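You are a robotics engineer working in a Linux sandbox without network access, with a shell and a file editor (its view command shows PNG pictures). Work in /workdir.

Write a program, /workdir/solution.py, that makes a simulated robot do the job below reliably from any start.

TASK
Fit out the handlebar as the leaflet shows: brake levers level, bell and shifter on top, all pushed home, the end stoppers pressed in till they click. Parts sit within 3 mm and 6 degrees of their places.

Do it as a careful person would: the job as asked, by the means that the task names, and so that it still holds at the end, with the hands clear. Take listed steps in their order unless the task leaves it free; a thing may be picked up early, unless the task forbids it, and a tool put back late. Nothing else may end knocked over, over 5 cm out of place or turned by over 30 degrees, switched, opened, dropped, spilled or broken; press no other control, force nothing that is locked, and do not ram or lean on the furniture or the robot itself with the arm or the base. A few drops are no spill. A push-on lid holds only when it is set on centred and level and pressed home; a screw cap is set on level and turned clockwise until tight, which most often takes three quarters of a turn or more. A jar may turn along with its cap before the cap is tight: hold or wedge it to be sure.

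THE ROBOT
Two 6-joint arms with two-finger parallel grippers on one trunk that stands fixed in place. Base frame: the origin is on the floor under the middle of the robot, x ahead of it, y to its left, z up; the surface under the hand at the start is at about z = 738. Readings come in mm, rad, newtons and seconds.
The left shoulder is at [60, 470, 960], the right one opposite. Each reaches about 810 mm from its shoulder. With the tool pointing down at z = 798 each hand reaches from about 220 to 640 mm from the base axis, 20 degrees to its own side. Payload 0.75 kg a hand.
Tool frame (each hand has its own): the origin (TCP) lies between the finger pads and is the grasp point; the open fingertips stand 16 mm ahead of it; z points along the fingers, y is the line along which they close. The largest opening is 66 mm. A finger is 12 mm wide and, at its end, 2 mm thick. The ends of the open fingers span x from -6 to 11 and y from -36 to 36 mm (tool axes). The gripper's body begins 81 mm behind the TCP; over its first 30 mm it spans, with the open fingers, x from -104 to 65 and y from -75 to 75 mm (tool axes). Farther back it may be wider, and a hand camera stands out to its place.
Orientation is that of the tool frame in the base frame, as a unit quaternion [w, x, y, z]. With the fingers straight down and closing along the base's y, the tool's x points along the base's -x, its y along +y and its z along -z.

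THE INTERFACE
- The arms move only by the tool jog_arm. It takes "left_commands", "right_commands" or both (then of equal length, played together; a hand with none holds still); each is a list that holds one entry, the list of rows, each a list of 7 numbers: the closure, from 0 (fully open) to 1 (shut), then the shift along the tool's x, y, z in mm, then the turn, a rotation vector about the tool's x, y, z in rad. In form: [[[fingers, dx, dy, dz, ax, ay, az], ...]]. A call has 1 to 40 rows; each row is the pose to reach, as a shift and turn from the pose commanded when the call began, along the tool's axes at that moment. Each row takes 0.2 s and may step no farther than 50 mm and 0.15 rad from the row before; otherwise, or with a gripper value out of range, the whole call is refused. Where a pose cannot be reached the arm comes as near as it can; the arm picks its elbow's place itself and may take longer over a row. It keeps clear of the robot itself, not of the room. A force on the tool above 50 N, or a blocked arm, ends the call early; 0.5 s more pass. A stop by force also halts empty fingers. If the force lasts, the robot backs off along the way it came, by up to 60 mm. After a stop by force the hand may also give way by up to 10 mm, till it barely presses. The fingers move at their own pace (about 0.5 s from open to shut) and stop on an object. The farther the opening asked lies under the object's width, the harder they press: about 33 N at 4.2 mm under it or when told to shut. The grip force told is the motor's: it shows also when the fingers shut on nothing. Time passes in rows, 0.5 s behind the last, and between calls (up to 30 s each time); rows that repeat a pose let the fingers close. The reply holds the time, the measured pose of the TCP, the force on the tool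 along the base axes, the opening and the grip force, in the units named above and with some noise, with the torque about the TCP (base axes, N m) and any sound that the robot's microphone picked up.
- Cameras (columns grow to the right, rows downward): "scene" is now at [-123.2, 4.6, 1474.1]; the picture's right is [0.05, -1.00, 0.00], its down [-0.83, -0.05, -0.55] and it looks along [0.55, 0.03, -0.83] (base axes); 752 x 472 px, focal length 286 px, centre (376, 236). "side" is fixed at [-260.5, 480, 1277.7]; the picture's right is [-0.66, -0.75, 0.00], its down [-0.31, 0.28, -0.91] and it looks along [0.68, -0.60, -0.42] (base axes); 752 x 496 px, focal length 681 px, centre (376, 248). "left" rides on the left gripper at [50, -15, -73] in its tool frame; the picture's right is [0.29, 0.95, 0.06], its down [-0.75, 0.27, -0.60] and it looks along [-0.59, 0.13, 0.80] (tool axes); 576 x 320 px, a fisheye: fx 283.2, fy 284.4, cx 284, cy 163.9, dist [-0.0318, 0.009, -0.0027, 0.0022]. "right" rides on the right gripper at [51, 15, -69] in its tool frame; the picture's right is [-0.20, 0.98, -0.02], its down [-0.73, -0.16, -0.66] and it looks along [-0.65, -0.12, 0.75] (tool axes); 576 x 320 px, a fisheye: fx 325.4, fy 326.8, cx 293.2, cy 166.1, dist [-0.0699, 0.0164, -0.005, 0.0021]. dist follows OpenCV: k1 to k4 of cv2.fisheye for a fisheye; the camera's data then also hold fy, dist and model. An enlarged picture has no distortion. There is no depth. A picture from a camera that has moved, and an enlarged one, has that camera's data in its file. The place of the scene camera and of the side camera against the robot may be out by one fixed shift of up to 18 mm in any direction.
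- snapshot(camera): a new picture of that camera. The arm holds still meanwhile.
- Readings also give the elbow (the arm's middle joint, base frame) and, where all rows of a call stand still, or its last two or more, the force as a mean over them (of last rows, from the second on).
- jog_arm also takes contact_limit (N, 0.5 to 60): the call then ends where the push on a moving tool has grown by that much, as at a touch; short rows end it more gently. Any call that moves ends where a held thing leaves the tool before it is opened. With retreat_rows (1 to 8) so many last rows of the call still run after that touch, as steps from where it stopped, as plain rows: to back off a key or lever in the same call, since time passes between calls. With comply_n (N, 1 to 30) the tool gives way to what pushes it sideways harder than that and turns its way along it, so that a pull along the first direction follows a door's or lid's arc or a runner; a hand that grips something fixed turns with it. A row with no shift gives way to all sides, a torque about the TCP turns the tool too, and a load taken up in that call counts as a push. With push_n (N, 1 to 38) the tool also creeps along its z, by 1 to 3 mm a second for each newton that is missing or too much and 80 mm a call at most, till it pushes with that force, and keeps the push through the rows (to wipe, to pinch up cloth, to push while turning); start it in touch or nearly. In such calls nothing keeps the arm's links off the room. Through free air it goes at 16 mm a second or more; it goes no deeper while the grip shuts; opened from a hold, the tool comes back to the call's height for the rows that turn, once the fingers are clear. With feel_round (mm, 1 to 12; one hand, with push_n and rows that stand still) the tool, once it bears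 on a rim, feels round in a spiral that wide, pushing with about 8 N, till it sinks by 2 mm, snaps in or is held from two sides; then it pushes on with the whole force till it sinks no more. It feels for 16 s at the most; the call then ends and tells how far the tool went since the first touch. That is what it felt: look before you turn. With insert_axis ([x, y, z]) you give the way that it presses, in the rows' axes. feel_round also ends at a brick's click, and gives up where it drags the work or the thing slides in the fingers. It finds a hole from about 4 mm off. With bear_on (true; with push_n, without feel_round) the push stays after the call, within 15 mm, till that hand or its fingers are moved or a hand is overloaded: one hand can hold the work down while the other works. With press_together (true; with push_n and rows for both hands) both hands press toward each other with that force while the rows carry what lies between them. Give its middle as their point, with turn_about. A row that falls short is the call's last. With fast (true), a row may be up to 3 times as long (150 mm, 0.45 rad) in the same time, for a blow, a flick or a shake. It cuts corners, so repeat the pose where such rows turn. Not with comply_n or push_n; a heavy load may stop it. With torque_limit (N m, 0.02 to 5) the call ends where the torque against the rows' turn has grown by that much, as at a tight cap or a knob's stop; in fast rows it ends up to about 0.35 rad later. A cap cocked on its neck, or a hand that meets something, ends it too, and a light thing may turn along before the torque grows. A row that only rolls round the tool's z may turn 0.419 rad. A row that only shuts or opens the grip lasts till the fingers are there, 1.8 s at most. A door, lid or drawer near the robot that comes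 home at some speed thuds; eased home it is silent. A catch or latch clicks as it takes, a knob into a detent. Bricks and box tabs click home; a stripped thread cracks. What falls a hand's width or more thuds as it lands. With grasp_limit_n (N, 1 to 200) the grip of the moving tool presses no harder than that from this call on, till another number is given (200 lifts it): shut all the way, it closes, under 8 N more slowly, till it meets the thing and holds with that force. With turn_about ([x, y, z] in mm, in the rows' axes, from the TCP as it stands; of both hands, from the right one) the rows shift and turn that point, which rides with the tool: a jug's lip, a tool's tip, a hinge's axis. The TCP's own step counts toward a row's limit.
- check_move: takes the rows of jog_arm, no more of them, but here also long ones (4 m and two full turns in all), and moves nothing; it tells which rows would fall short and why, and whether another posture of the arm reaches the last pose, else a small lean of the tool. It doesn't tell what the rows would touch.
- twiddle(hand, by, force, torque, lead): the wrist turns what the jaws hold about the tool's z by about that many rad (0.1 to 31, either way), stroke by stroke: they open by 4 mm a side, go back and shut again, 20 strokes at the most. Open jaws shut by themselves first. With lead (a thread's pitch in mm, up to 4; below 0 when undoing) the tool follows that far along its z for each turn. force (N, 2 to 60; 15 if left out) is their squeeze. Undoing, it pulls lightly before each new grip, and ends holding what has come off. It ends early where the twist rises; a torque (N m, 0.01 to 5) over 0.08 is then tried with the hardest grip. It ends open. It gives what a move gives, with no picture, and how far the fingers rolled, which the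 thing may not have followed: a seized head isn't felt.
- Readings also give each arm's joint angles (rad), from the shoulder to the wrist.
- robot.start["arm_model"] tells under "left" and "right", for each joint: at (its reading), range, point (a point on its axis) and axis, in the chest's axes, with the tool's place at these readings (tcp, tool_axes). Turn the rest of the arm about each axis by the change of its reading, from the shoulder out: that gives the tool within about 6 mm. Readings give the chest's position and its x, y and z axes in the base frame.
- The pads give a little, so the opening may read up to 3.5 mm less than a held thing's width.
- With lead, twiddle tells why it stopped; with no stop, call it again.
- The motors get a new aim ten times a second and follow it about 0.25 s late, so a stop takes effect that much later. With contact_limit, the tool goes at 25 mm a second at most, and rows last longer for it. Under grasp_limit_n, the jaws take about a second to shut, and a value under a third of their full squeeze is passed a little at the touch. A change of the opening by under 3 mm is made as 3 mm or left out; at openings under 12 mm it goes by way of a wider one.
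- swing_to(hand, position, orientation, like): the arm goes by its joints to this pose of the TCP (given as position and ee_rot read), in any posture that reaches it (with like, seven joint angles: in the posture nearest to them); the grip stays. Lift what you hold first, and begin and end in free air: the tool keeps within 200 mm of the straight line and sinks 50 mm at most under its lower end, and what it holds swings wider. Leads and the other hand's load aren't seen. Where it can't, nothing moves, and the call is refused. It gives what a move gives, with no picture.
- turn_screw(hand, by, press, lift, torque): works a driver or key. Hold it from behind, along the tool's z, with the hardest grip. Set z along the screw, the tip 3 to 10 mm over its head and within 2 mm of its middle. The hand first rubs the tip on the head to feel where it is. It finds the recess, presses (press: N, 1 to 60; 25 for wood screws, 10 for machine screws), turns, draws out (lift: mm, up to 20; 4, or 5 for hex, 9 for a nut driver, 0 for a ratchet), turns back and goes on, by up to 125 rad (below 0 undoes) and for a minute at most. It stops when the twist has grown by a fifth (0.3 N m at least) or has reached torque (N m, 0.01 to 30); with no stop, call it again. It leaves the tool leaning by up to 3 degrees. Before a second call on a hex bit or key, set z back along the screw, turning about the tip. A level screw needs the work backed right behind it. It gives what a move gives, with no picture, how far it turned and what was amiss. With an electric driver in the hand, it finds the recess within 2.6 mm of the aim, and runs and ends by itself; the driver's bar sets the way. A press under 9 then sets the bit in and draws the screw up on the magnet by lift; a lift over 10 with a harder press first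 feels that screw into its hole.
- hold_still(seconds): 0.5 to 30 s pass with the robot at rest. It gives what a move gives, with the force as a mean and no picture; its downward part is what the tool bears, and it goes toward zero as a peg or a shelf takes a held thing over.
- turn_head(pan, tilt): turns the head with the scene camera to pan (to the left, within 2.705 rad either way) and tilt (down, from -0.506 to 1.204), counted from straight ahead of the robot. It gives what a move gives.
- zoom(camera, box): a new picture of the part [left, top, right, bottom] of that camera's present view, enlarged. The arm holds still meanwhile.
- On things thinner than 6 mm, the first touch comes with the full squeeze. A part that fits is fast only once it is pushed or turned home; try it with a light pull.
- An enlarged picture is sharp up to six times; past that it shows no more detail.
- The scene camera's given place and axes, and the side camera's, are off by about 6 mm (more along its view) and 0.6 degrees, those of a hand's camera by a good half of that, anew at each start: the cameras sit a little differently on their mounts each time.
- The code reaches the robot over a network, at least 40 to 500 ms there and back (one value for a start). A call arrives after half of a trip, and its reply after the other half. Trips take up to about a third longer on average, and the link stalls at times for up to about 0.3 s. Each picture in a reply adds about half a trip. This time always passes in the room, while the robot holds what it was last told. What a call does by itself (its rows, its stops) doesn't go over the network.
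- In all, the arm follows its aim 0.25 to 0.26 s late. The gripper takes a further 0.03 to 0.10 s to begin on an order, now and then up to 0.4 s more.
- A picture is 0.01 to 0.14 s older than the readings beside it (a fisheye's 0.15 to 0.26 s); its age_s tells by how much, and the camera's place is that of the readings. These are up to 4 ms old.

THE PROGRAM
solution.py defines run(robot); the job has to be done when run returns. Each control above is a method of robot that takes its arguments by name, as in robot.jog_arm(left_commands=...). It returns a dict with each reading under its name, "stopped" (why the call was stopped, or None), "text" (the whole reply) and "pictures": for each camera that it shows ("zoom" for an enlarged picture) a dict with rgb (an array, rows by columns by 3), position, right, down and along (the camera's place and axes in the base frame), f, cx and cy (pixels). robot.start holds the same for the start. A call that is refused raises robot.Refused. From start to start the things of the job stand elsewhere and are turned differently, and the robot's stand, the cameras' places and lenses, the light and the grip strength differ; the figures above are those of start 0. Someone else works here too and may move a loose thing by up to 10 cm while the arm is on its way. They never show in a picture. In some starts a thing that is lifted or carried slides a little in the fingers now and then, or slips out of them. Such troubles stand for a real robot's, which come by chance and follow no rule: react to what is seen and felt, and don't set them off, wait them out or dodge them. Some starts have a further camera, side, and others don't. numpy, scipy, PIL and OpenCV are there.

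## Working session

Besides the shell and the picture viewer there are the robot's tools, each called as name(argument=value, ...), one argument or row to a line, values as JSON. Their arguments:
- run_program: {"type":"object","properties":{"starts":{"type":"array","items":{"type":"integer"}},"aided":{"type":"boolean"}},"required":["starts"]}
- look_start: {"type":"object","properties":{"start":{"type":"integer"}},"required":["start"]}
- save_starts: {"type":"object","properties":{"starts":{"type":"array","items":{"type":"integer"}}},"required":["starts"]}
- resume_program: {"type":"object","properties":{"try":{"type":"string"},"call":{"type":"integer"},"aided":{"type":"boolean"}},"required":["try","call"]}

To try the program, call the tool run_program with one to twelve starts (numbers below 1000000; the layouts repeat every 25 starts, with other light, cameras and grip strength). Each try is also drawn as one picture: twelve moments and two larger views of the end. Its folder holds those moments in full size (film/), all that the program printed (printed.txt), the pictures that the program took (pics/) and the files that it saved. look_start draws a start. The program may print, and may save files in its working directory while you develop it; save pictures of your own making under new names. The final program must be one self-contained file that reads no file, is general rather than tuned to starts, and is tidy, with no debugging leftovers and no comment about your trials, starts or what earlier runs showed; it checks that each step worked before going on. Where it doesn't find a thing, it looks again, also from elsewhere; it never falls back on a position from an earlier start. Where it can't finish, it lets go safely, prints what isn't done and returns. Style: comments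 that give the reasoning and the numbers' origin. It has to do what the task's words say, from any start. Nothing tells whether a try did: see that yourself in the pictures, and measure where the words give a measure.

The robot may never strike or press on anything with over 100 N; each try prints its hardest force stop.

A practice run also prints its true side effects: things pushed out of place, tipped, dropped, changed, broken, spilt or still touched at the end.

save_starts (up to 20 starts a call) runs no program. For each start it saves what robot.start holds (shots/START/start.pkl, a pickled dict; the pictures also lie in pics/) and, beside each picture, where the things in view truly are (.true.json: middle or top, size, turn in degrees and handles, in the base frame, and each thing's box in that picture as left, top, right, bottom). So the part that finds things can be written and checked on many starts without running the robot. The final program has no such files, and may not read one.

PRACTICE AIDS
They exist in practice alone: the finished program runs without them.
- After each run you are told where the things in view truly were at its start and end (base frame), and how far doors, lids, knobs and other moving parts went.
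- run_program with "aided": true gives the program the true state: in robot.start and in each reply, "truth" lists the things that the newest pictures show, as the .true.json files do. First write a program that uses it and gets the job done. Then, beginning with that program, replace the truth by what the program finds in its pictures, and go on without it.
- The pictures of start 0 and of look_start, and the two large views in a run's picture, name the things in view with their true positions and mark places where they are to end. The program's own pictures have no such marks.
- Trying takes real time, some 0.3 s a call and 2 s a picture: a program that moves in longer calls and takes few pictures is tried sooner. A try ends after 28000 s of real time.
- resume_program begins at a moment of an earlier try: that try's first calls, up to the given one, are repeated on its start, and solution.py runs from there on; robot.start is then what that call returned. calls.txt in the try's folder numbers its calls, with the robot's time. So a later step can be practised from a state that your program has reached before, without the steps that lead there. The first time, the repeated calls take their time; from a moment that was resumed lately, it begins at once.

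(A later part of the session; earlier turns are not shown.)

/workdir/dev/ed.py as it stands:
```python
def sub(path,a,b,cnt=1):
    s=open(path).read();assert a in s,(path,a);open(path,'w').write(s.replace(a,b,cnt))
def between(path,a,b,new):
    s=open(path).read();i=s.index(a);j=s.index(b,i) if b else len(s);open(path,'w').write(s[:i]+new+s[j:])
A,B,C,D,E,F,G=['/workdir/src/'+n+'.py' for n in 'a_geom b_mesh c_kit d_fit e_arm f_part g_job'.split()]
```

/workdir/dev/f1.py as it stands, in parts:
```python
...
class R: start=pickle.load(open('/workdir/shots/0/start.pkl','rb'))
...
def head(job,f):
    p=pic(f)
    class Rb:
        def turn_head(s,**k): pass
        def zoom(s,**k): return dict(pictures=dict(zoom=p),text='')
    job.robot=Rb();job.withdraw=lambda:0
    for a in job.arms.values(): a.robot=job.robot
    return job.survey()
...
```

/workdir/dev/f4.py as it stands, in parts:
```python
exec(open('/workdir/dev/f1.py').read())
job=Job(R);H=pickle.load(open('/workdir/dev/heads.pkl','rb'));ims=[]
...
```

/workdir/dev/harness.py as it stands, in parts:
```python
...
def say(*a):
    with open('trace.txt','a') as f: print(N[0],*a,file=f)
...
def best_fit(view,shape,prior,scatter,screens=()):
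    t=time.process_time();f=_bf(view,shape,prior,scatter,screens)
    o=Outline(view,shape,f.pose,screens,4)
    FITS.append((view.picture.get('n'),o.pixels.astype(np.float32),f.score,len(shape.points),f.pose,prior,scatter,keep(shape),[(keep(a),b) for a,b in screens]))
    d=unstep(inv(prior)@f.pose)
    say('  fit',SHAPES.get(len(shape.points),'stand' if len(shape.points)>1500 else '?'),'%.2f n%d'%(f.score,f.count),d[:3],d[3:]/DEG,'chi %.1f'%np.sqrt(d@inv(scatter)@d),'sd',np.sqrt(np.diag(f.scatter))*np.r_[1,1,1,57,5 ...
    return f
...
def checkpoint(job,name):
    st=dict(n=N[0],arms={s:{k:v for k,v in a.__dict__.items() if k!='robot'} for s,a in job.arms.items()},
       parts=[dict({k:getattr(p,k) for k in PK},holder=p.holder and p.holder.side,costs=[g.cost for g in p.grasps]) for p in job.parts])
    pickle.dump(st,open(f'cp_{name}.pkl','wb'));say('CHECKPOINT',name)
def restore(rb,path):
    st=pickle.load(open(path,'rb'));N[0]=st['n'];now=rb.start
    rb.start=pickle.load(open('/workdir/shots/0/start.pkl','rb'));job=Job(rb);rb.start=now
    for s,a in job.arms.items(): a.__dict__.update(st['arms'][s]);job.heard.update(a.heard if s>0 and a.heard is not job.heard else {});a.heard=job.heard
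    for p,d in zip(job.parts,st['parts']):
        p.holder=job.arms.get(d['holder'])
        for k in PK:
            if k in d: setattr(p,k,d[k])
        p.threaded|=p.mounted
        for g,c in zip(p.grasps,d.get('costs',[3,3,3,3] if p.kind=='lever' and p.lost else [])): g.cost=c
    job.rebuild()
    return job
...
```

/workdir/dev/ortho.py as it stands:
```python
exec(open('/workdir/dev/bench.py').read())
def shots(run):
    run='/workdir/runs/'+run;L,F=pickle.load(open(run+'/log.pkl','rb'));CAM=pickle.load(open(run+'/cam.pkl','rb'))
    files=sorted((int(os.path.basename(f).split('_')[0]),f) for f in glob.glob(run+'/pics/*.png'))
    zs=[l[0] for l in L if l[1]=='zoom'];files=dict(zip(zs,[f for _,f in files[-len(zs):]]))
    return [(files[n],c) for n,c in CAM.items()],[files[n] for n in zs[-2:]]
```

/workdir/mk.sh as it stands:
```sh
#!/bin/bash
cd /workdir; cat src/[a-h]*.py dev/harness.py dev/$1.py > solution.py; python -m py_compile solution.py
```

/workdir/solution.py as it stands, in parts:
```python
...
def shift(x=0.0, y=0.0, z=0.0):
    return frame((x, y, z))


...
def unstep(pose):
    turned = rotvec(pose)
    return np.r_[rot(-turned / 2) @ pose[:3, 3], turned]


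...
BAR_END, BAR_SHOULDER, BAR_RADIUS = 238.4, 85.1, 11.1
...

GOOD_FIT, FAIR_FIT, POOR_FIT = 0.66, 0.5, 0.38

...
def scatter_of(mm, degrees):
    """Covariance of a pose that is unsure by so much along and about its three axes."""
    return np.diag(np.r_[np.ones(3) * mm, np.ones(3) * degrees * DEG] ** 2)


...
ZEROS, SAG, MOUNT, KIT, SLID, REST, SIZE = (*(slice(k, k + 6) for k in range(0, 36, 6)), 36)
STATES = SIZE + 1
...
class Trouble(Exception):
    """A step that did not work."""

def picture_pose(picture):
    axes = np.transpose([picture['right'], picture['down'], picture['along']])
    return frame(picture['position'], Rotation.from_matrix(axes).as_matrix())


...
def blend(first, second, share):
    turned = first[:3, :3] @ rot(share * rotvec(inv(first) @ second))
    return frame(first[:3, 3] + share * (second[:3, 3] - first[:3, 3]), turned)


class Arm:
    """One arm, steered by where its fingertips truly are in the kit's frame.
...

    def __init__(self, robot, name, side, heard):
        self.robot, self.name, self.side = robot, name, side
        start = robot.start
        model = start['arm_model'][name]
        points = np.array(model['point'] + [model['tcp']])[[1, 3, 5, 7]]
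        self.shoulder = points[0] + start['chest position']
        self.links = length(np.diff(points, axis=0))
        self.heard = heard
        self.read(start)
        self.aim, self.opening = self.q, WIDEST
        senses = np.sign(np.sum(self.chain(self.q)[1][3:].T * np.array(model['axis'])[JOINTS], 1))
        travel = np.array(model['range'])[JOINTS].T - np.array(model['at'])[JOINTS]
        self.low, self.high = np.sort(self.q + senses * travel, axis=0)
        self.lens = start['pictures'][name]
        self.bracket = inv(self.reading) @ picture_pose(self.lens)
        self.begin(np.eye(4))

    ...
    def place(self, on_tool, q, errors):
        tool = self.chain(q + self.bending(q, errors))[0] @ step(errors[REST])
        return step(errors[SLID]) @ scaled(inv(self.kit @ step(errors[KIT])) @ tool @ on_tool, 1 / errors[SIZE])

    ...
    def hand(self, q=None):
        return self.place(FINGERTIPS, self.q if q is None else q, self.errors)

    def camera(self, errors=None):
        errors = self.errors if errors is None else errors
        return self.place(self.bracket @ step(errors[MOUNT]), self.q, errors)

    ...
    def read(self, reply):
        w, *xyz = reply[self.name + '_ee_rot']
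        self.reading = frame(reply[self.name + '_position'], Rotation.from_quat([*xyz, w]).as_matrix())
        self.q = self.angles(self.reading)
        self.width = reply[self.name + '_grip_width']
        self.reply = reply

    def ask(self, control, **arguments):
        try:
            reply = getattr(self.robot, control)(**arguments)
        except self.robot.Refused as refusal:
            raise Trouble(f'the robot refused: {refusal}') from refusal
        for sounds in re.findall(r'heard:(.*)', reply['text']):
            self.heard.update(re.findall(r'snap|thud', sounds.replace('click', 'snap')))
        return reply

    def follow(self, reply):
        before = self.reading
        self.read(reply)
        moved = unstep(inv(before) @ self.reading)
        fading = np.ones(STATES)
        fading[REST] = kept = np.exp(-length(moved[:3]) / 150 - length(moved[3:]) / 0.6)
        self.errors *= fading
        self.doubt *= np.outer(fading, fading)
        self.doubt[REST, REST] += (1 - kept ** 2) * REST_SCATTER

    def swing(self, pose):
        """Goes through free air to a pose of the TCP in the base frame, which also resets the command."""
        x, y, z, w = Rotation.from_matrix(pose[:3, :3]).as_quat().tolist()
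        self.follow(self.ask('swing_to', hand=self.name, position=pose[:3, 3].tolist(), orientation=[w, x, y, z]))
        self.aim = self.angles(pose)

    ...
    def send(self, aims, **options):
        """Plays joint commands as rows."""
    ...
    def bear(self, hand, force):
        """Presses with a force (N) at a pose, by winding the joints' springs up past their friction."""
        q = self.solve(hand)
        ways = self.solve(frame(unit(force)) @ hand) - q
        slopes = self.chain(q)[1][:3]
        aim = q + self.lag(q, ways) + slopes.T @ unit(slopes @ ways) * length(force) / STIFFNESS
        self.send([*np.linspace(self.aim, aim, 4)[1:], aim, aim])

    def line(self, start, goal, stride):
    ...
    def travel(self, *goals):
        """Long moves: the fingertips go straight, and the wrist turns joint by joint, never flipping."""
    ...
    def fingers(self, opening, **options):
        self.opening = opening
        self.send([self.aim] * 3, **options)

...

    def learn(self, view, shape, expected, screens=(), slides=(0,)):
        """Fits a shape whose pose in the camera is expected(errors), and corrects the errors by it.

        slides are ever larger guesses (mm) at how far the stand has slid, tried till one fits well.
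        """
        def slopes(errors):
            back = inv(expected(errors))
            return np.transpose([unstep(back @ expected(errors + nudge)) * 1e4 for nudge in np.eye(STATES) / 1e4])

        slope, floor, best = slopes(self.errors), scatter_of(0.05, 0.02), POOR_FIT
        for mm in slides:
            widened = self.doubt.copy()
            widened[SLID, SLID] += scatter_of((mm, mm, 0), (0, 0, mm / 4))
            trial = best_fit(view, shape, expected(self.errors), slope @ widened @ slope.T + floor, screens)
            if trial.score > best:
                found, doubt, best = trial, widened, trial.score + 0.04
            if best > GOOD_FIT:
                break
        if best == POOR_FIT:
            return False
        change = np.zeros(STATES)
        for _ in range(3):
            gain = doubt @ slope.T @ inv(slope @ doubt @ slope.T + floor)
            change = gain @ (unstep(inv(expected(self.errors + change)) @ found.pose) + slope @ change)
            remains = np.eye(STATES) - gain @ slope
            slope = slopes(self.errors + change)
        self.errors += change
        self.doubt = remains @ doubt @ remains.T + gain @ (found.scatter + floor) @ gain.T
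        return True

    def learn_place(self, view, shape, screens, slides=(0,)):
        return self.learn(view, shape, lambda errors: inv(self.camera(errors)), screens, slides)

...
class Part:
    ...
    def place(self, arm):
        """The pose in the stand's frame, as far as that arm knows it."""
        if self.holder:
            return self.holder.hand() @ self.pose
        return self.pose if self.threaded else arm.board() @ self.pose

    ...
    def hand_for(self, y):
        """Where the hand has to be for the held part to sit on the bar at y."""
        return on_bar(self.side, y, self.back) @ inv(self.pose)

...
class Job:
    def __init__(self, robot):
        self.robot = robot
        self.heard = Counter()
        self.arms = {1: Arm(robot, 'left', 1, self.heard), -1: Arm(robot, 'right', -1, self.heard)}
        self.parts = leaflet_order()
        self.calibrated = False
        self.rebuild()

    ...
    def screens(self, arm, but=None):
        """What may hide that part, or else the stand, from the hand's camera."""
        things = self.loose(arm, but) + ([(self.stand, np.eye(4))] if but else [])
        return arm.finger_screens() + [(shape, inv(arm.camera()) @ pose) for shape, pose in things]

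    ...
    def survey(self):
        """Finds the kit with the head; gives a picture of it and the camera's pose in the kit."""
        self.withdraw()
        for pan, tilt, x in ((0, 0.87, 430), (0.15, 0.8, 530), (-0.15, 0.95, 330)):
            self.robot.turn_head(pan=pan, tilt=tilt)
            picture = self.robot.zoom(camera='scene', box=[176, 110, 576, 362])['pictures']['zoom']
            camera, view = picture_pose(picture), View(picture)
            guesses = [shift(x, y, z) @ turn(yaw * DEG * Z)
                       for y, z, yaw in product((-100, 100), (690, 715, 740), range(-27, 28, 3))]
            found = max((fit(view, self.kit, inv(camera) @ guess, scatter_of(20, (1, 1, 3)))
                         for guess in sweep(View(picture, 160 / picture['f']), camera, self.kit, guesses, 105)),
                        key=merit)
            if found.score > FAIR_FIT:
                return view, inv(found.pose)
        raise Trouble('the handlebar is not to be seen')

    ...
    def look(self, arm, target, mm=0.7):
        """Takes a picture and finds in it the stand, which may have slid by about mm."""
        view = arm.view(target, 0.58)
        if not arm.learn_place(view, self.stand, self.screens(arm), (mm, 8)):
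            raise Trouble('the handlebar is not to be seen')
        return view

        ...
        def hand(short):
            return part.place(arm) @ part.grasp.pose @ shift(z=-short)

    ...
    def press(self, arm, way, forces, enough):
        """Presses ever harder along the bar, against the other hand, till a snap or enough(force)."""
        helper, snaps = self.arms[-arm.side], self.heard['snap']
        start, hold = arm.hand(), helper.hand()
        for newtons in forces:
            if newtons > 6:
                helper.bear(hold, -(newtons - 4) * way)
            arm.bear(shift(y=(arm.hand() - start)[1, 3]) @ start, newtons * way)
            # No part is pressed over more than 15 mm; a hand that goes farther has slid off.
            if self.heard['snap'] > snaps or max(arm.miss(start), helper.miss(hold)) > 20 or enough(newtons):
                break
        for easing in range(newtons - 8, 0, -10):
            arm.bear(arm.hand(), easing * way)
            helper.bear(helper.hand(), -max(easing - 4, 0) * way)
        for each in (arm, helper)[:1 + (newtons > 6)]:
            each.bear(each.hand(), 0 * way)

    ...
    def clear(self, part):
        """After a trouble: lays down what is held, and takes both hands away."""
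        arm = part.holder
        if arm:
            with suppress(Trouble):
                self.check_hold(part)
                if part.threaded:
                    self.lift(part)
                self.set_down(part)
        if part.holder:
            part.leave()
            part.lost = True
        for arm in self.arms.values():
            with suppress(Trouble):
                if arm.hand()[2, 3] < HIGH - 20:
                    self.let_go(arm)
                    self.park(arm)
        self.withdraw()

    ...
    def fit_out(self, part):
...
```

```bash
cd /workdir && python - <<'EOF'
exec(open('dev/ed.py').read())
between(E,"    def learn(self, view","        change = np.zeros(STATES)",'''    def learn(self, view, shape, expected, screens=(), slid=0):
        """Fits a shape whose pose in the camera is expected(errors), and corrects the errors by it.

        slid is a guess (mm) at how far the stand has slid since it was last seen.
        """
        def slopes(errors):
            back = inv(expected(errors))
            return np.transpose([unstep(back @ expected(errors + nudge)) * 1e4 for nudge in np.eye(STATES) / 1e4])

        def trial(mm):
            widened = self.doubt.copy()
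            widened[SLID, SLID] += scatter_of((mm, mm, 0), (0, 0, mm / 4))
            return best_fit(view, shape, expected(self.errors), slope @ widened @ slope.T + floor, screens), widened

        slope, floor = slopes(self.errors), scatter_of(0.05, 0.02)
        found, doubt = trial(slid)
        if slid and found.score < GOOD_FIT:
            # It may have slid farther; but a wider search gains some ten points by chance alone.
            far, widened = trial(8)
            if far.score > FAIR_FIT and far.merit > max(found.merit, 0) + 16:
                found, doubt = far, widened
        if found.score < POOR_FIT:
            return False
''')
sub(E,'''    def learn_place(self, view, shape, screens, slides=(0,)):
        return self.learn(view, shape, lambda errors: inv(self.camera(errors)), screens, slides)''','''    def learn_place(self, view, shape, screens, slid=0):
        return self.learn(view, shape, lambda errors: inv(self.camera(errors)), screens, slid)''')
sub(G,"self.screens(arm), (mm, 8))","self.screens(arm), mm)")
sub(D,"0.66, 0.5, 0.38","0.62, 0.5, 0.38")
sub(E,'''        """Presses with a force (N) at a pose, by winding the joints' springs up past their friction."""''','''        """Presses with a force (N) at a pose, by winding the joints' springs up past their friction.

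        Tells whether the robot let it: in a stretched arm, friction can double the reading that stops it.
        """''')
sub(E,'''        self.send([*np.linspace(self.aim, aim, 4)[1:], aim, aim])
''','''        with suppress(Trouble):
            self.send([*np.linspace(self.aim, aim, 4)[1:], aim, aim])
        return not self.reply['stopped']
''')
sub(G,'''            arm.bear(shift(y=(arm.hand() - start)[1, 3]) @ start, newtons * way)
''','''            if not arm.bear(shift(y=(arm.hand() - start)[1, 3]) @ start, newtons * way):
                break
''')
sub(G,'''            self.robot.turn_head(pan=pan, tilt=tilt)
            picture = self.robot.zoom(camera='scene', box=[176, 110, 576, 362])['pictures']['zoom']''','''            self.link.ask('turn_head', pan=pan, tilt=tilt)
            picture = self.link.ask('zoom', camera='scene', box=[176, 110, 576, 362])['pictures']['zoom']''')
between(E,"    def ask(self","    def follow(","")
sub(E,'''def picture_pose(''','''class Link:
    """Calls the robot's controls, and counts the sounds that they report."""

    def __init__(self, robot):
        self.robot, self.heard = robot, Counter()

    def ask(self, control, **arguments):
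        try:
            reply = getattr(self.robot, control)(**arguments)
        except self.robot.Refused as refusal:
            raise Trouble(f'the robot refused: {refusal}') from refusal
        for sounds in re.findall(r'heard:(.*)', reply['text']):
            self.heard.update(re.findall(r'snap|thud', sounds.replace('click', 'snap')))
        return reply


def picture_pose(''')
sub(E,'''    def __init__(self, robot, name, side, heard):
        self.robot, self.name, self.side = robot, name, side
        start = robot.start
''','''    def __init__(self, link, name, side):
        self.link, self.name, self.side = link, name, side
        start = link.robot.start
''')
sub(E,"        self.heard = heard\n","")
sub(E,"self.ask(","self.link.ask(",9)
sub(G,'''        self.robot = robot
        self.heard = Counter()
        self.arms = {1: Arm(robot, 'left', 1, self.heard), -1: Arm(robot, 'right', -1, self.heard)}''','''        self.link = Link(robot)
        self.heard = self.link.heard
        self.arms = {1: Arm(self.link, 'left', 1), -1: Arm(self.link, 'right', -1)}''')
H='dev/harness.py'
sub(H,"if k!='robot'}","if k!='link'}")
sub(H,"a.__dict__.update(st['arms'][s]);job.heard.update(a.heard if s>0 and a.heard is not job.heard else {});a.heard=job.heard","a.__dict__.update(st['arms'][s])\n    job.heard.update(st.get('heard',{}))")
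sub(H,"st=dict(n=N[0],","st=dict(n=N[0],heard=job.heard,")
sub('dev/f1.py',"job.robot=Rb();job.withdraw=lambda:0\n    for a in job.arms.values(): a.robot=job.robot","job.link.robot=Rb();job.withdraw=lambda:0")
EOF
cat > dev/t14.py <<'EOF'
def main(rb):
    job=Job(rb);rng=np.random.default_rng(int(abs(rb.start['left_position'][0])*10))
    drops={k:rng.choice([0,1,1,2]) for k in rng.choice(10,5,replace=False)}
    offer=Job.offer
    def dropping(self,p):
        u=drops.pop(job.parts.index(p),None);a=p.holder
        if u is None: return offer(self,p)
        here=a.hand();m=BAR_END+p.front
        if u: a.travel(blend(shift(z=140-here[2,3])@here,p.hand_for(m+45),rng.random()*(u-1)))
        say('TEXT DROP',p.name,u,p.place(a)[:3,3]);a.fingers(p.grasp.opening);a.fingers(0);raise Trouble('dropped')
    Job.offer=dropping
    for p in job.parts:
        job.fit_out(p);print(p.name,p.mounted,N[0])
EOF
./mk.sh t14; python -m pyflakes solution.py 2>&1 | head; grep -h "left the tool" runs/*/trace.txt | cut -c1-150
```

```text
python3.13: No module named pyflakes
187 TEXT jog_arm stopped in row 5 (left hand): the held thing left the tool; the commanded pose is now the measured one ['stopped in row 5 (left hand)
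341 TEXT jog_arm stopped in row 9 (right hand): the held thing left the tool; the commanded pose is now the measured one ['stopped in row 9 (right han
139 TEXT jog_arm stopped in row 5 (left hand): the held thing left the tool; the commanded pose is now the measured one ['stopped in row 5 (left hand)
101 TEXT jog_arm stopped in row 9 (left hand): the held thing left the tool; the commanded pose is now the measured one ['stopped in row 9 (left hand)
304 TEXT jog_arm stopped in row 9 (right hand): the held thing left the tool; the commanded pose is now the measured one ['stopped in row 9 (right han
304 TROUBLE mount stopped in row 9 (right hand): the held thing left the tool; the commanded pose is now the measured one
277 TEXT jog_arm stopped in row 9 (left hand): the held thing left the tool; the commanded pose is now the measured one ['stopped in row 9 (left hand)
277 TROUBLE mount stopped in row 9 (left hand): the held thing left the tool; the commanded pose is now the measured one
322 TEXT jog_arm stopped in row 7 (right hand): the held thing left the tool; the commanded pose is now the measured one ['stopped in row 7 (right han
322 TROUBLE mount stopped in row 7 (right hand): the held thing left the tool; the commanded pose is now the measured one
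```

run_program(
  starts=[1,5,9,18],
)

```text
start 1: the program crashed; ended at 57 s after 24 calls; force stops 0; side effects: none; picture: runs/036_start1/film.png
truly, at the start (base frame, mm): grip collar middle [292.0, 135.0, 784.0], turned 6.0 degrees; handlebar grip middle [282.0, 236.0, 784.0], turned -174.0 degrees; grip collar middle [315.0, -96.0, 784.0], turned 6.0 degrees; handlebar grip middle [325.0, -198.0, 784.0], turned -174.0 degrees; brake lever middle [391.0, 225.0, 789.0], turned 10.0 degrees; bicycle bell middle [367.0, 115.0, 791.0], turned 1.0 degrees; bar end stopper middle [299.0, 63.0, 784.0], turned 6.0 degrees; brake lever middle [430.0, -165.0, 789.0], turned 1.0 degrees; thumb shifter middle [370.0, -20.0, 786.0], turned 11.0 degrees; bar end stopper middle [308.0, -24.0, 784.0], turned 6.0 degrees; handlebar stand middle [491.0, 38.0, 833.0], turned -84.0 degrees; handlebar board middle [419.0, 31.0, 763.0], turned -84.0 degrees
truly, at the end (base frame, mm): grip collar middle [292.0, 135.0, 784.0], turned 6.0 degrees; handlebar grip middle [282.0, 236.0, 784.0], turned -174.0 degrees; grip collar middle [315.0, -96.0, 784.0], turned 6.0 degrees; handlebar grip middle [325.0, -198.0, 784.0], turned -174.0 degrees; brake lever middle [391.0, 225.0, 789.0], turned 10.0 degrees; bicycle bell middle [367.0, 115.0, 791.0], turned 1.0 degrees; bar end stopper middle [299.0, 63.0, 784.0], turned 6.0 degrees; brake lever middle [430.0, -165.0, 789.0], turned 1.0 degrees; thumb shifter middle [370.0, -20.0, 786.0], turned 11.0 degrees; bar end stopper middle [308.0, -24.0, 784.0], turned 6.0 degrees; handlebar board middle [419.0, 31.0, 763.0], turned -84.0 degrees; handlebar stand middle [491.0, 38.0, 833.0], turned -84.0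 degrees; rusty bearing middle [633.0, 258.0, 771.0], turned 96.0 degrees; yellow cycling jersey middle [567.0, -461.0, 783.0], its own corners (two of the hem, then the upper outer ends) [[598.0, -518.0, 749.0], [546.0, -472.0, 749.0], [568.0, -354.0, 749.0], [604.0, -433.0, 749.0]], the middle of its top edge [587.0, -443.0, 825.0], 17% lying open; handlebar leaflet middle [730.0, -11.0, 882.0], turned -73.0 degrees; scrap tray middle [679.0, 372.0, 760.0], turned -89.0 degrees
Traceback (most recent call last):
  File "solution.py", line 1604, in run
    try: main(rb)
         ~~~~^^^^
  File "solution.py", line 1618, in main
    job.fit_out(p);print(p.name,p.mounted,N[0])
    ~~~~~~~~~~~^^^
  File "solution.py", line 1577, in g
    try: r=f(self,*a,**k)
           ~^^^^^^^^^^^^^
  File "solution.py", line 1480, in fit_out
    return self.mount(part)
           ~~~~~~~~~~^^^^^^
  File "solution.py", line 1577, in g
    try: r=f(self,*a,**k)
           ~^^^^^^^^^^^^^
  File "solution.py", line 1412, in mount
    self.approach(arm, part)
    ~~~~~~~~~~~~~^^^^^^^^^^^
  File "solution.py", line 1175, in approach
    self.see_lying(arm, part, *((3, 3) if part.sought or part.threaded else ((10, 18, 1.5), (2, 2, 9))))
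    ~~~~~~~~~~~~~~^^^^^^^^^^^^^^^^^^^^^^^^^^^^^^^^^^^^^^^^^^^^^^^^^^^^^^^^^^^^^^^^^^^^^^^^^^^^^^^^^^^^^^
  File "solution.py", line 1180, in see_lying
    self.measure(arm, view, part, mm, degrees, least=POOR_FIT if part.sought else FAIR_FIT)
    ~~~~~~~~~~~~^^^^^^^^^^^^^^^^^^^^^^^^^^^^^^^^^^^^^^^^^^^^^^^^^^^^^^^^^^^^^^^^^^^^^^^^^^^
  File "solution.py", line 1591, in _measure
    r=_me(self,arm,view,part,*a,**k);where(part,truly(part,arm));return r
                                                ~~~~~^^^^^^^^^^
  File "solution.py", line 1594, in truly
    tr=JOB[0].robot.truth
       ^^^^^^^^^^^^
AttributeError: 'Job' object has no attribute 'robot'

start 5: the program crashed; ended at 52 s after 24 calls; force stops 0; side effects: none; picture: runs/036_start5/film.png
truly, at the start (base frame, mm): grip collar middle [322.0, 70.0, 781.0], turned 1.0 degrees; handlebar grip middle [320.0, 168.0, 781.0], turned -179.0 degrees; grip collar middle [327.0, -154.0, 781.0], turned 1.0 degrees; handlebar grip middle [330.0, -252.0, 781.0], turned -179.0 degrees; brake lever middle [425.0, 149.0, 786.0], turned 6.0 degrees; bicycle bell middle [389.0, 25.0, 788.0], turned 1.0 degrees; bar end stopper middle [324.0, 1.0, 781.0], turned 1.0 degrees; brake lever middle [433.0, -228.0, 786.0], turned -3.0 degrees; thumb shifter middle [392.0, -126.0, 783.0], turned 1.0 degrees; bar end stopper middle [326.0, -84.0, 781.0], turned 1.0 degrees; handlebar stand middle [507.0, -38.0, 828.0], turned -89.0 degrees; handlebar board middle [437.0, -39.0, 761.0], turned -89.0 degrees; rusty bearing middle [667.0, 171.0, 770.0], turned 91.0 degrees
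truly, at the end (base frame, mm): grip collar middle [322.0, 70.0, 781.0], turned 1.0 degrees; handlebar grip middle [320.0, 168.0, 781.0], turned -179.0 degrees; grip collar middle [327.0, -154.0, 781.0], turned 1.0 degrees; handlebar grip middle [330.0, -252.0, 781.0], turned -179.0 degrees; brake lever middle [425.0, 149.0, 786.0], turned 6.0 degrees; bicycle bell middle [389.0, 25.0, 788.0], turned 1.0 degrees; bar end stopper middle [324.0, 1.0, 781.0], turned 1.0 degrees; brake lever middle [433.0, -228.0, 786.0], turned -3.0 degrees; thumb shifter middle [392.0, -126.0, 783.0], turned 1.0 degrees; bar end stopper middle [326.0, -84.0, 781.0], turned 1.0 degrees; handlebar board middle [437.0, -39.0, 761.0], turned -89.0 degrees; handlebar stand middle [507.0, -38.0, 828.0], turned -89.0 degrees; rusty bearing middle [667.0, 171.0, 770.0], turned 91.0 degrees; yellow cycling jersey middle [547.0, -540.0, 781.0], its own corners (two of the hem, then the upper outer ends) [[573.0, -600.0, 747.0], [525.0, -551.0, 747.0], [556.0, -434.0, 747.0], [586.0, -515.0, 747.0]], the middle of its top edge [569.0, -524.0, 823.0], 17% lying open; scrap tray middle [684.0, 293.0, 760.0], turned -75.0 degrees; handlebar leaflet middle [788.0, -92.0, 886.0], turned -88.0 degrees
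Traceback (most recent call last):
  File "solution.py", line 1604, in run
    try: main(rb)
         ~~~~^^^^
  File "solution.py", line 1618, in main
    job.fit_out(p);print(p.name,p.mounted,N[0])
    ~~~~~~~~~~~^^^
  File "solution.py", line 1577, in g
    try: r=f(self,*a,**k)
           ~^^^^^^^^^^^^^
  File "solution.py", line 1480, in fit_out
    return self.mount(part)
           ~~~~~~~~~~^^^^^^
  File "solution.py", line 1577, in g
    try: r=f(self,*a,**k)
           ~^^^^^^^^^^^^^
  File "solution.py", line 1412, in mount
    self.approach(arm, part)
    ~~~~~~~~~~~~~^^^^^^^^^^^
  File "solution.py", line 1175, in approach
    self.see_lying(arm, part, *((3, 3) if part.sought or part.threaded else ((10, 18, 1.5), (2, 2, 9))))
    ~~~~~~~~~~~~~~^^^^^^^^^^^^^^^^^^^^^^^^^^^^^^^^^^^^^^^^^^^^^^^^^^^^^^^^^^^^^^^^^^^^^^^^^^^^^^^^^^^^^^
  File "solution.py", line 1180, in see_lying
    self.measure(arm, view, part, mm, degrees, least=POOR_FIT if part.sought else FAIR_FIT)
    ~~~~~~~~~~~~^^^^^^^^^^^^^^^^^^^^^^^^^^^^^^^^^^^^^^^^^^^^^^^^^^^^^^^^^^^^^^^^^^^^^^^^^^^
  File "solution.py", line 1591, in _measure
    r=_me(self,arm,view,part,*a,**k);where(part,truly(part,arm));return r
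                                                ~~~~~^^^^^^^^^^
  File "solution.py", line 1594, in truly
    tr=JOB[0].robot.truth
       ^^^^^^^^^^^^
AttributeError: 'Job' object has no attribute 'robot'

start 9: the program crashed; ended at 53 s after 24 calls; force stops 0; side effects: none; picture: runs/036_start9/film.png
truly, at the start (base frame, mm): grip collar middle [327.0, 131.0, 784.0], turned 4.0 degrees; handlebar grip middle [320.0, 234.0, 784.0], turned -176.0 degrees; grip collar middle [343.0, -105.0, 784.0], turned 4.0 degrees; handlebar grip middle [350.0, -209.0, 784.0], turned -176.0 degrees; brake lever middle [431.0, 219.0, 788.0], turned 8.0 degrees; bicycle bell middle [400.0, 86.0, 790.0], turned 4.0 degrees; bar end stopper middle [332.0, 57.0, 784.0], turned 4.0 degrees; brake lever middle [458.0, -178.0, 788.0], turned 0.0 degrees; thumb shifter middle [402.0, -52.0, 785.0], turned 4.0 degrees; bar end stopper middle [338.0, -32.0, 784.0], turned 4.0 degrees; handlebar board middle [453.0, 21.0, 762.0], turned -86.0 degrees; handlebar stand middle [527.0, 26.0, 833.0], turned -86.0 degrees
truly, at the end (base frame, mm): grip collar middle [327.0, 131.0, 784.0], turned 4.0 degrees; handlebar grip middle [320.0, 234.0, 784.0], turned -176.0 degrees; grip collar middle [343.0, -105.0, 784.0], turned 4.0 degrees; handlebar grip middle [350.0, -209.0, 784.0], turned -176.0 degrees; brake lever middle [431.0, 219.0, 788.0], turned 8.0 degrees; bicycle bell middle [400.0, 86.0, 790.0], turned 4.0 degrees; bar end stopper middle [332.0, 57.0, 784.0], turned 4.0 degrees; brake lever middle [458.0, -178.0, 788.0], turned 0.0 degrees; thumb shifter middle [402.0, -52.0, 785.0], turned 4.0 degrees; bar end stopper middle [338.0, -32.0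, 784.0], turned 4.0 degrees; handlebar board middle [453.0, 21.0, 762.0], turned -86.0 degrees; handlebar stand middle [527.0, 26.0, 833.0], turned -86.0 degrees; rusty bearing middle [673.0, 242.0, 770.0], turned 94.0 degrees; yellow cycling jersey middle [586.0, -475.0, 781.0], its own corners (two of the hem, then the upper outer ends) [[615.0, -533.0, 748.0], [565.0, -486.0, 748.0], [590.0, -369.0, 748.0], [624.0, -448.0, 747.0]], the middle of its top edge [607.0, -458.0, 823.0], 17% lying open; scrap tray middle [681.0, 347.0, 759.0], turned -86.0 degrees; handlebar leaflet middle [819.0, -39.0, 875.0], turned -69.0 degrees
Traceback (most recent call last):
  File "solution.py", line 1604, in run
    try: main(rb)
         ~~~~^^^^
  File "solution.py", line 1618, in main
    job.fit_out(p);print(p.name,p.mounted,N[0])
    ~~~~~~~~~~~^^^
  File "solution.py", line 1577, in g
    try: r=f(self,*a,**k)
           ~^^^^^^^^^^^^^
  File "solution.py", line 1480, in fit_out
    return self.mount(part)
           ~~~~~~~~~~^^^^^^
  File "solution.py", line 1577, in g
    try: r=f(self,*a,**k)
           ~^^^^^^^^^^^^^
  File "solution.py", line 1412, in mount
    self.approach(arm, part)
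    ~~~~~~~~~~~~~^^^^^^^^^^^
  File "solution.py", line 1175, in approach
    self.see_lying(arm, part, *((3, 3) if part.sought or part.threaded else ((10, 18, 1.5), (2, 2, 9))))
    ~~~~~~~~~~~~~~^^^^^^^^^^^^^^^^^^^^^^^^^^^^^^^^^^^^^^^^^^^^^^^^^^^^^^^^^^^^^^^^^^^^^^^^^^^^^^^^^^^^^^
  File "solution.py", line 1180, in see_lying
    self.measure(arm, view, part, mm, degrees, least=POOR_FIT if part.sought else FAIR_FIT)
    ~~~~~~~~~~~~^^^^^^^^^^^^^^^^^^^^^^^^^^^^^^^^^^^^^^^^^^^^^^^^^^^^^^^^^^^^^^^^^^^^^^^^^^^
  File "solution.py", line 1591, in _measure
    r=_me(self,arm,view,part,*a,**k);where(part,truly(part,arm));return r
                                                ~~~~~^^^^^^^^^^
  File "solution.py", line 1594, in truly
    tr=JOB[0].robot.truth
       ^^^^^^^^^^^^
AttributeError: 'Job' object has no attribute 'robot'

start 18: the program crashed; ended at 65 s after 24 calls; force stops 0; side effects: none; picture: runs/036_start18/film.png
truly, at the start (base frame, mm): grip collar middle [336.0, 216.0, 778.0], turned 12.0 degrees; handlebar grip middle [315.0, 314.0, 778.0], turned -168.0 degrees; grip collar middle [385.0, -6.0, 778.0], turned 12.0 degrees; handlebar grip middle [406.0, -104.0, 778.0], turned -168.0 degrees; brake lever middle [423.0, 315.0, 783.0], turned 17.0 degrees; bicycle bell middle [412.0, 184.0, 785.0], turned 12.0 degrees; bar end stopper middle [352.0, 147.0, 778.0], turned 12.0 degrees; brake lever middle [505.0, -60.0, 783.0], turned 8.0 degrees; thumb shifter middle [448.0, 34.0, 780.0], turned -1.0 degrees; bar end stopper middle [370.0, 63.0, 778.0], turned 12.0 degrees; handlebar board middle [472.0, 129.0, 757.0], turned -78.0 degrees; handlebar stand middle [542.0, 144.0, 826.0], turned -78.0 degrees
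truly, at the end (base frame, mm): grip collar middle [336.0, 216.0, 778.0], turned 12.0 degrees; handlebar grip middle [315.0, 314.0, 778.0], turned -168.0 degrees; grip collar middle [385.0, -6.0, 778.0], turned 12.0 degrees; handlebar grip middle [406.0, -104.0, 778.0], turned -168.0 degrees; brake lever middle [423.0, 315.0, 783.0], turned 17.0 degrees; bicycle bell middle [412.0, 184.0, 785.0], turned 12.0 degrees; bar end stopper middle [352.0, 147.0, 778.0], turned 12.0 degrees; brake lever middle [505.0, -60.0, 783.0], turned 8.0 degrees; thumb shifter middle [448.0, 34.0, 780.0], turned -1.0 degrees; bar end stopper middle [370.0, 63.0, 778.0], turned 12.0 degrees; handlebar board middle [472.0, 129.0, 757.0], turned -78.0 degrees; handlebar stand middle [542.0, 144.0, 826.0], turned -78.0 degrees; rusty bearing middle [658.0, 379.0, 766.0], turned 102.0 degrees; yellow cycling jersey middle [675.0, -342.0, 777.0], its own corners (two of the hem, then the upper outer ends) [[712.0, -395.0, 744.0], [656.0, -356.0, 744.0], [664.0, -236.0, 744.0], [709.0, -310.0, 743.0]], the middle of its top edge [693.0, -322.0, 819.0], 17% lying open; handlebar leaflet middle [785.0, 128.0, 871.0], turned -91.0 degrees; scrap tray middle [699.0, 491.0, 755.0], turned -93.0 degrees
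Traceback (most recent call last):
  File "solution.py", line 1604, in run
    try: main(rb)
         ~~~~^^^^
  File "solution.py", line 1618, in main
    job.fit_out(p);print(p.name,p.mounted,N[0])
    ~~~~~~~~~~~^^^
  File "solution.py", line 1577, in g
    try: r=f(self,*a,**k)
           ~^^^^^^^^^^^^^
  File "solution.py", line 1480, in fit_out
    return self.mount(part)
           ~~~~~~~~~~^^^^^^
  File "solution.py", line 1577, in g
    try: r=f(self,*a,**k)
           ~^^^^^^^^^^^^^
  File "solution.py", line 1412, in mount
    self.approach(arm, part)
    ~~~~~~~~~~~~~^^^^^^^^^^^
  File "solution.py", line 1175, in approach
    self.see_lying(arm, part, *((3, 3) if part.sought or part.threaded else ((10, 18, 1.5), (2, 2, 9))))
    ~~~~~~~~~~~~~~^^^^^^^^^^^^^^^^^^^^^^^^^^^^^^^^^^^^^^^^^^^^^^^^^^^^^^^^^^^^^^^^^^^^^^^^^^^^^^^^^^^^^^
  File "solution.py", line 1180, in see_lying
    self.measure(arm, view, part, mm, degrees, least=POOR_FIT if part.sought else FAIR_FIT)
    ~~~~~~~~~~~~^^^^^^^^^^^^^^^^^^^^^^^^^^^^^^^^^^^^^^^^^^^^^^^^^^^^^^^^^^^^^^^^^^^^^^^^^^^
  File "solution.py", line 1591, in _measure
    r=_me(self,arm,view,part,*a,**k);where(part,truly(part,arm));return r
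                                                ~~~~~^^^^^^^^^^
  File "solution.py", line 1594, in truly
    tr=JOB[0].robot.truth
       ^^^^^^^^^^^^
AttributeError: 'Job' object has no attribute 'robot'
```

```bash
cd /workdir && sed -i 's/JOB\[0\].robot.truth/JOB[0].link.robot.truth/' dev/harness.py && python - <<'EOF'
exec(open('dev/ed.py').read())
sub('dev/harness.py','''    try: main(rb)
''','''    try: main(rb)
    except Exception as e:
        import traceback;open('crash.txt','w').write(traceback.format_exc());say('TROUBLE CRASH',repr(e));raise RuntimeError(repr(e)) from None
''')
EOF
./mk.sh t14; for f in $(grep -l "left the tool" runs/*/trace.txt); do echo $f; grep -B3 "TEXT.*left the tool" $f | cut -c1-110; done | head -40
```

```text
runs/018_start1/trace.txt
185   fit bell 0.74 n72 [-0.  -0.3 -0.1] [-0.5 -0.7 -0.1] chi 0.4 sd [0.3 0.5 0.3 1.1 0.8 0.6] 0.1s
185 PART left bell (true [492 158 890] |roll| 12.6) [ -0.  122.1  -0.1] axis [ 0.2 -0.5] roll -15.0
186 l bear [-0. -2. -0.] at [ 85.  119.5 150.6] err [-4.8 -3.   1.1] [ 0.3  0.1 -0.7] P [-1.  3. 36.] F [-7.  
187 TEXT jog_arm stopped in row 5 (left hand): the held thing left the tool; the commanded pose is now the mea
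runs/018_start18/trace.txt
338   fit grip 0.63 n96 [-0.   0.3  0.7] [-1.1  0.  -0.1] chi 0.7 sd [0.1 0.1 0.3 0.4 0.  0.1] 0.1s
338 PART right grip (true [ 408 -104  778]) [-215.1 -225.   -98.5] axis [ 0.6 -2.2] roll -0.0
339 r move at [-120.2 -215.3   18.3] err [-0.4  0.  -0.6] [ 0.3  0.2 -0.1] P [1. 0. 3.] w 49.0 q [ 49  56  63 
341 TEXT jog_arm stopped in row 9 (right hand): the held thing left the tool; the commanded pose is now the me
runs/018_start2/trace.txt
135 l move at [-48.5  71.3  58.4] err [1.3 0.  1.4] [0.2 0.  0.1] P [ 1. -1. -1.] w 61.9 q [ -61   31  107   4
136 l move at [-44.9  73.2  43.1] err [-2.4  2.  -0.9] [0.4 0.5 0.1] P [ 6. -5. -0.] w 61.9 q [ -60   33  107 
137 l move at [-43.4  71.1  43.8] err [-1.  -0.2 -0.1] [-0.   0.1  0.1] P [ 4. -3. -2.] w 61.9 q [ -60   33  1
139 TEXT jog_arm stopped in row 5 (left hand): the held thing left the tool; the commanded pose is now the mea
runs/021_start2/trace.txt
100 r bear [-0. -0. -0.] at [  99.5 -198.5  120.4] err [-0.5 -0.6 -0. ] [-0.1  0.1 -0. ] P [0. 0. 1.] F [-5. -
100 TROUBLE mount it does not latch level
100 >> clear left lever
101 TEXT jog_arm stopped in row 9 (left hand): the held thing left the tool; the commanded pose is now the mea
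--
303   fit shifter 0.72 n106 [0.4 1.3 0.1] [2.4 1.1 0.5] chi 2.2 sd [0.3 0.3 0.2 0.6 0.6 0.2] 0.2s
303   fit shifter 0.73 n108 [ 1.1  1.6 -0. ] [ 3.1 -0.3  0.3] chi 1.2 sd [0.4 0.3 0.2 0.7 0.8 0.2] 0.5s
303 PART right shifter (true [499  23 873] |roll| 20.9) [   0.3 -136.3    0.3] axis [-1.6  1.9] roll -29.4
304 TEXT jog_arm stopped in row 9 (right hand): the held thing left the tool; the commanded pose is now the me
runs/024_start2/trace.txt
273 PART left grip (true [239 306 780]) [-215.   223.7  -99.9] axis [ 0.3 -0.7] roll -0.0
274 l move at [-120.2  213.4   34.1] err [-0.5 -0.4 -0.9] [ 0.2 -0.2 -0.2] P [-2.  1. 14.] w 47.6 q [-45  16 1
275 l move at [-120.2  214.3   18.6] err [-0.4  0.7  0.6] [ 0.  -0.2  0.1] P [  1.  -2. -13.] w 47.6 q [-44  1
277 TEXT jog_arm stopped in row 9 (left hand): the held thing left the tool; the commanded pose is now the mea
runs/031_start48/trace.txt
321   fit grip 0.65 n105 [ 0.  -1.   0.1] [0.9 0.  0.1] chi 0.5 sd [0.1 0.7 0.3 0.5 0.  0.1] 0.4s
321   fit grip 0.66 n107 [-0.  -1.2  0.2] [0.9 0.  0.1] chi 0.2 sd [0.1 0.8 0.3 0.5 0.1 0.1] 0.6s
321 PART right grip  [-215.9 -222.5  -58.7] axis [ 0.4 -0.5] roll 0.3
322 TEXT jog_arm stopped in row 7 (right hand): the held thing left the tool; the commanded pose is now the me
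```

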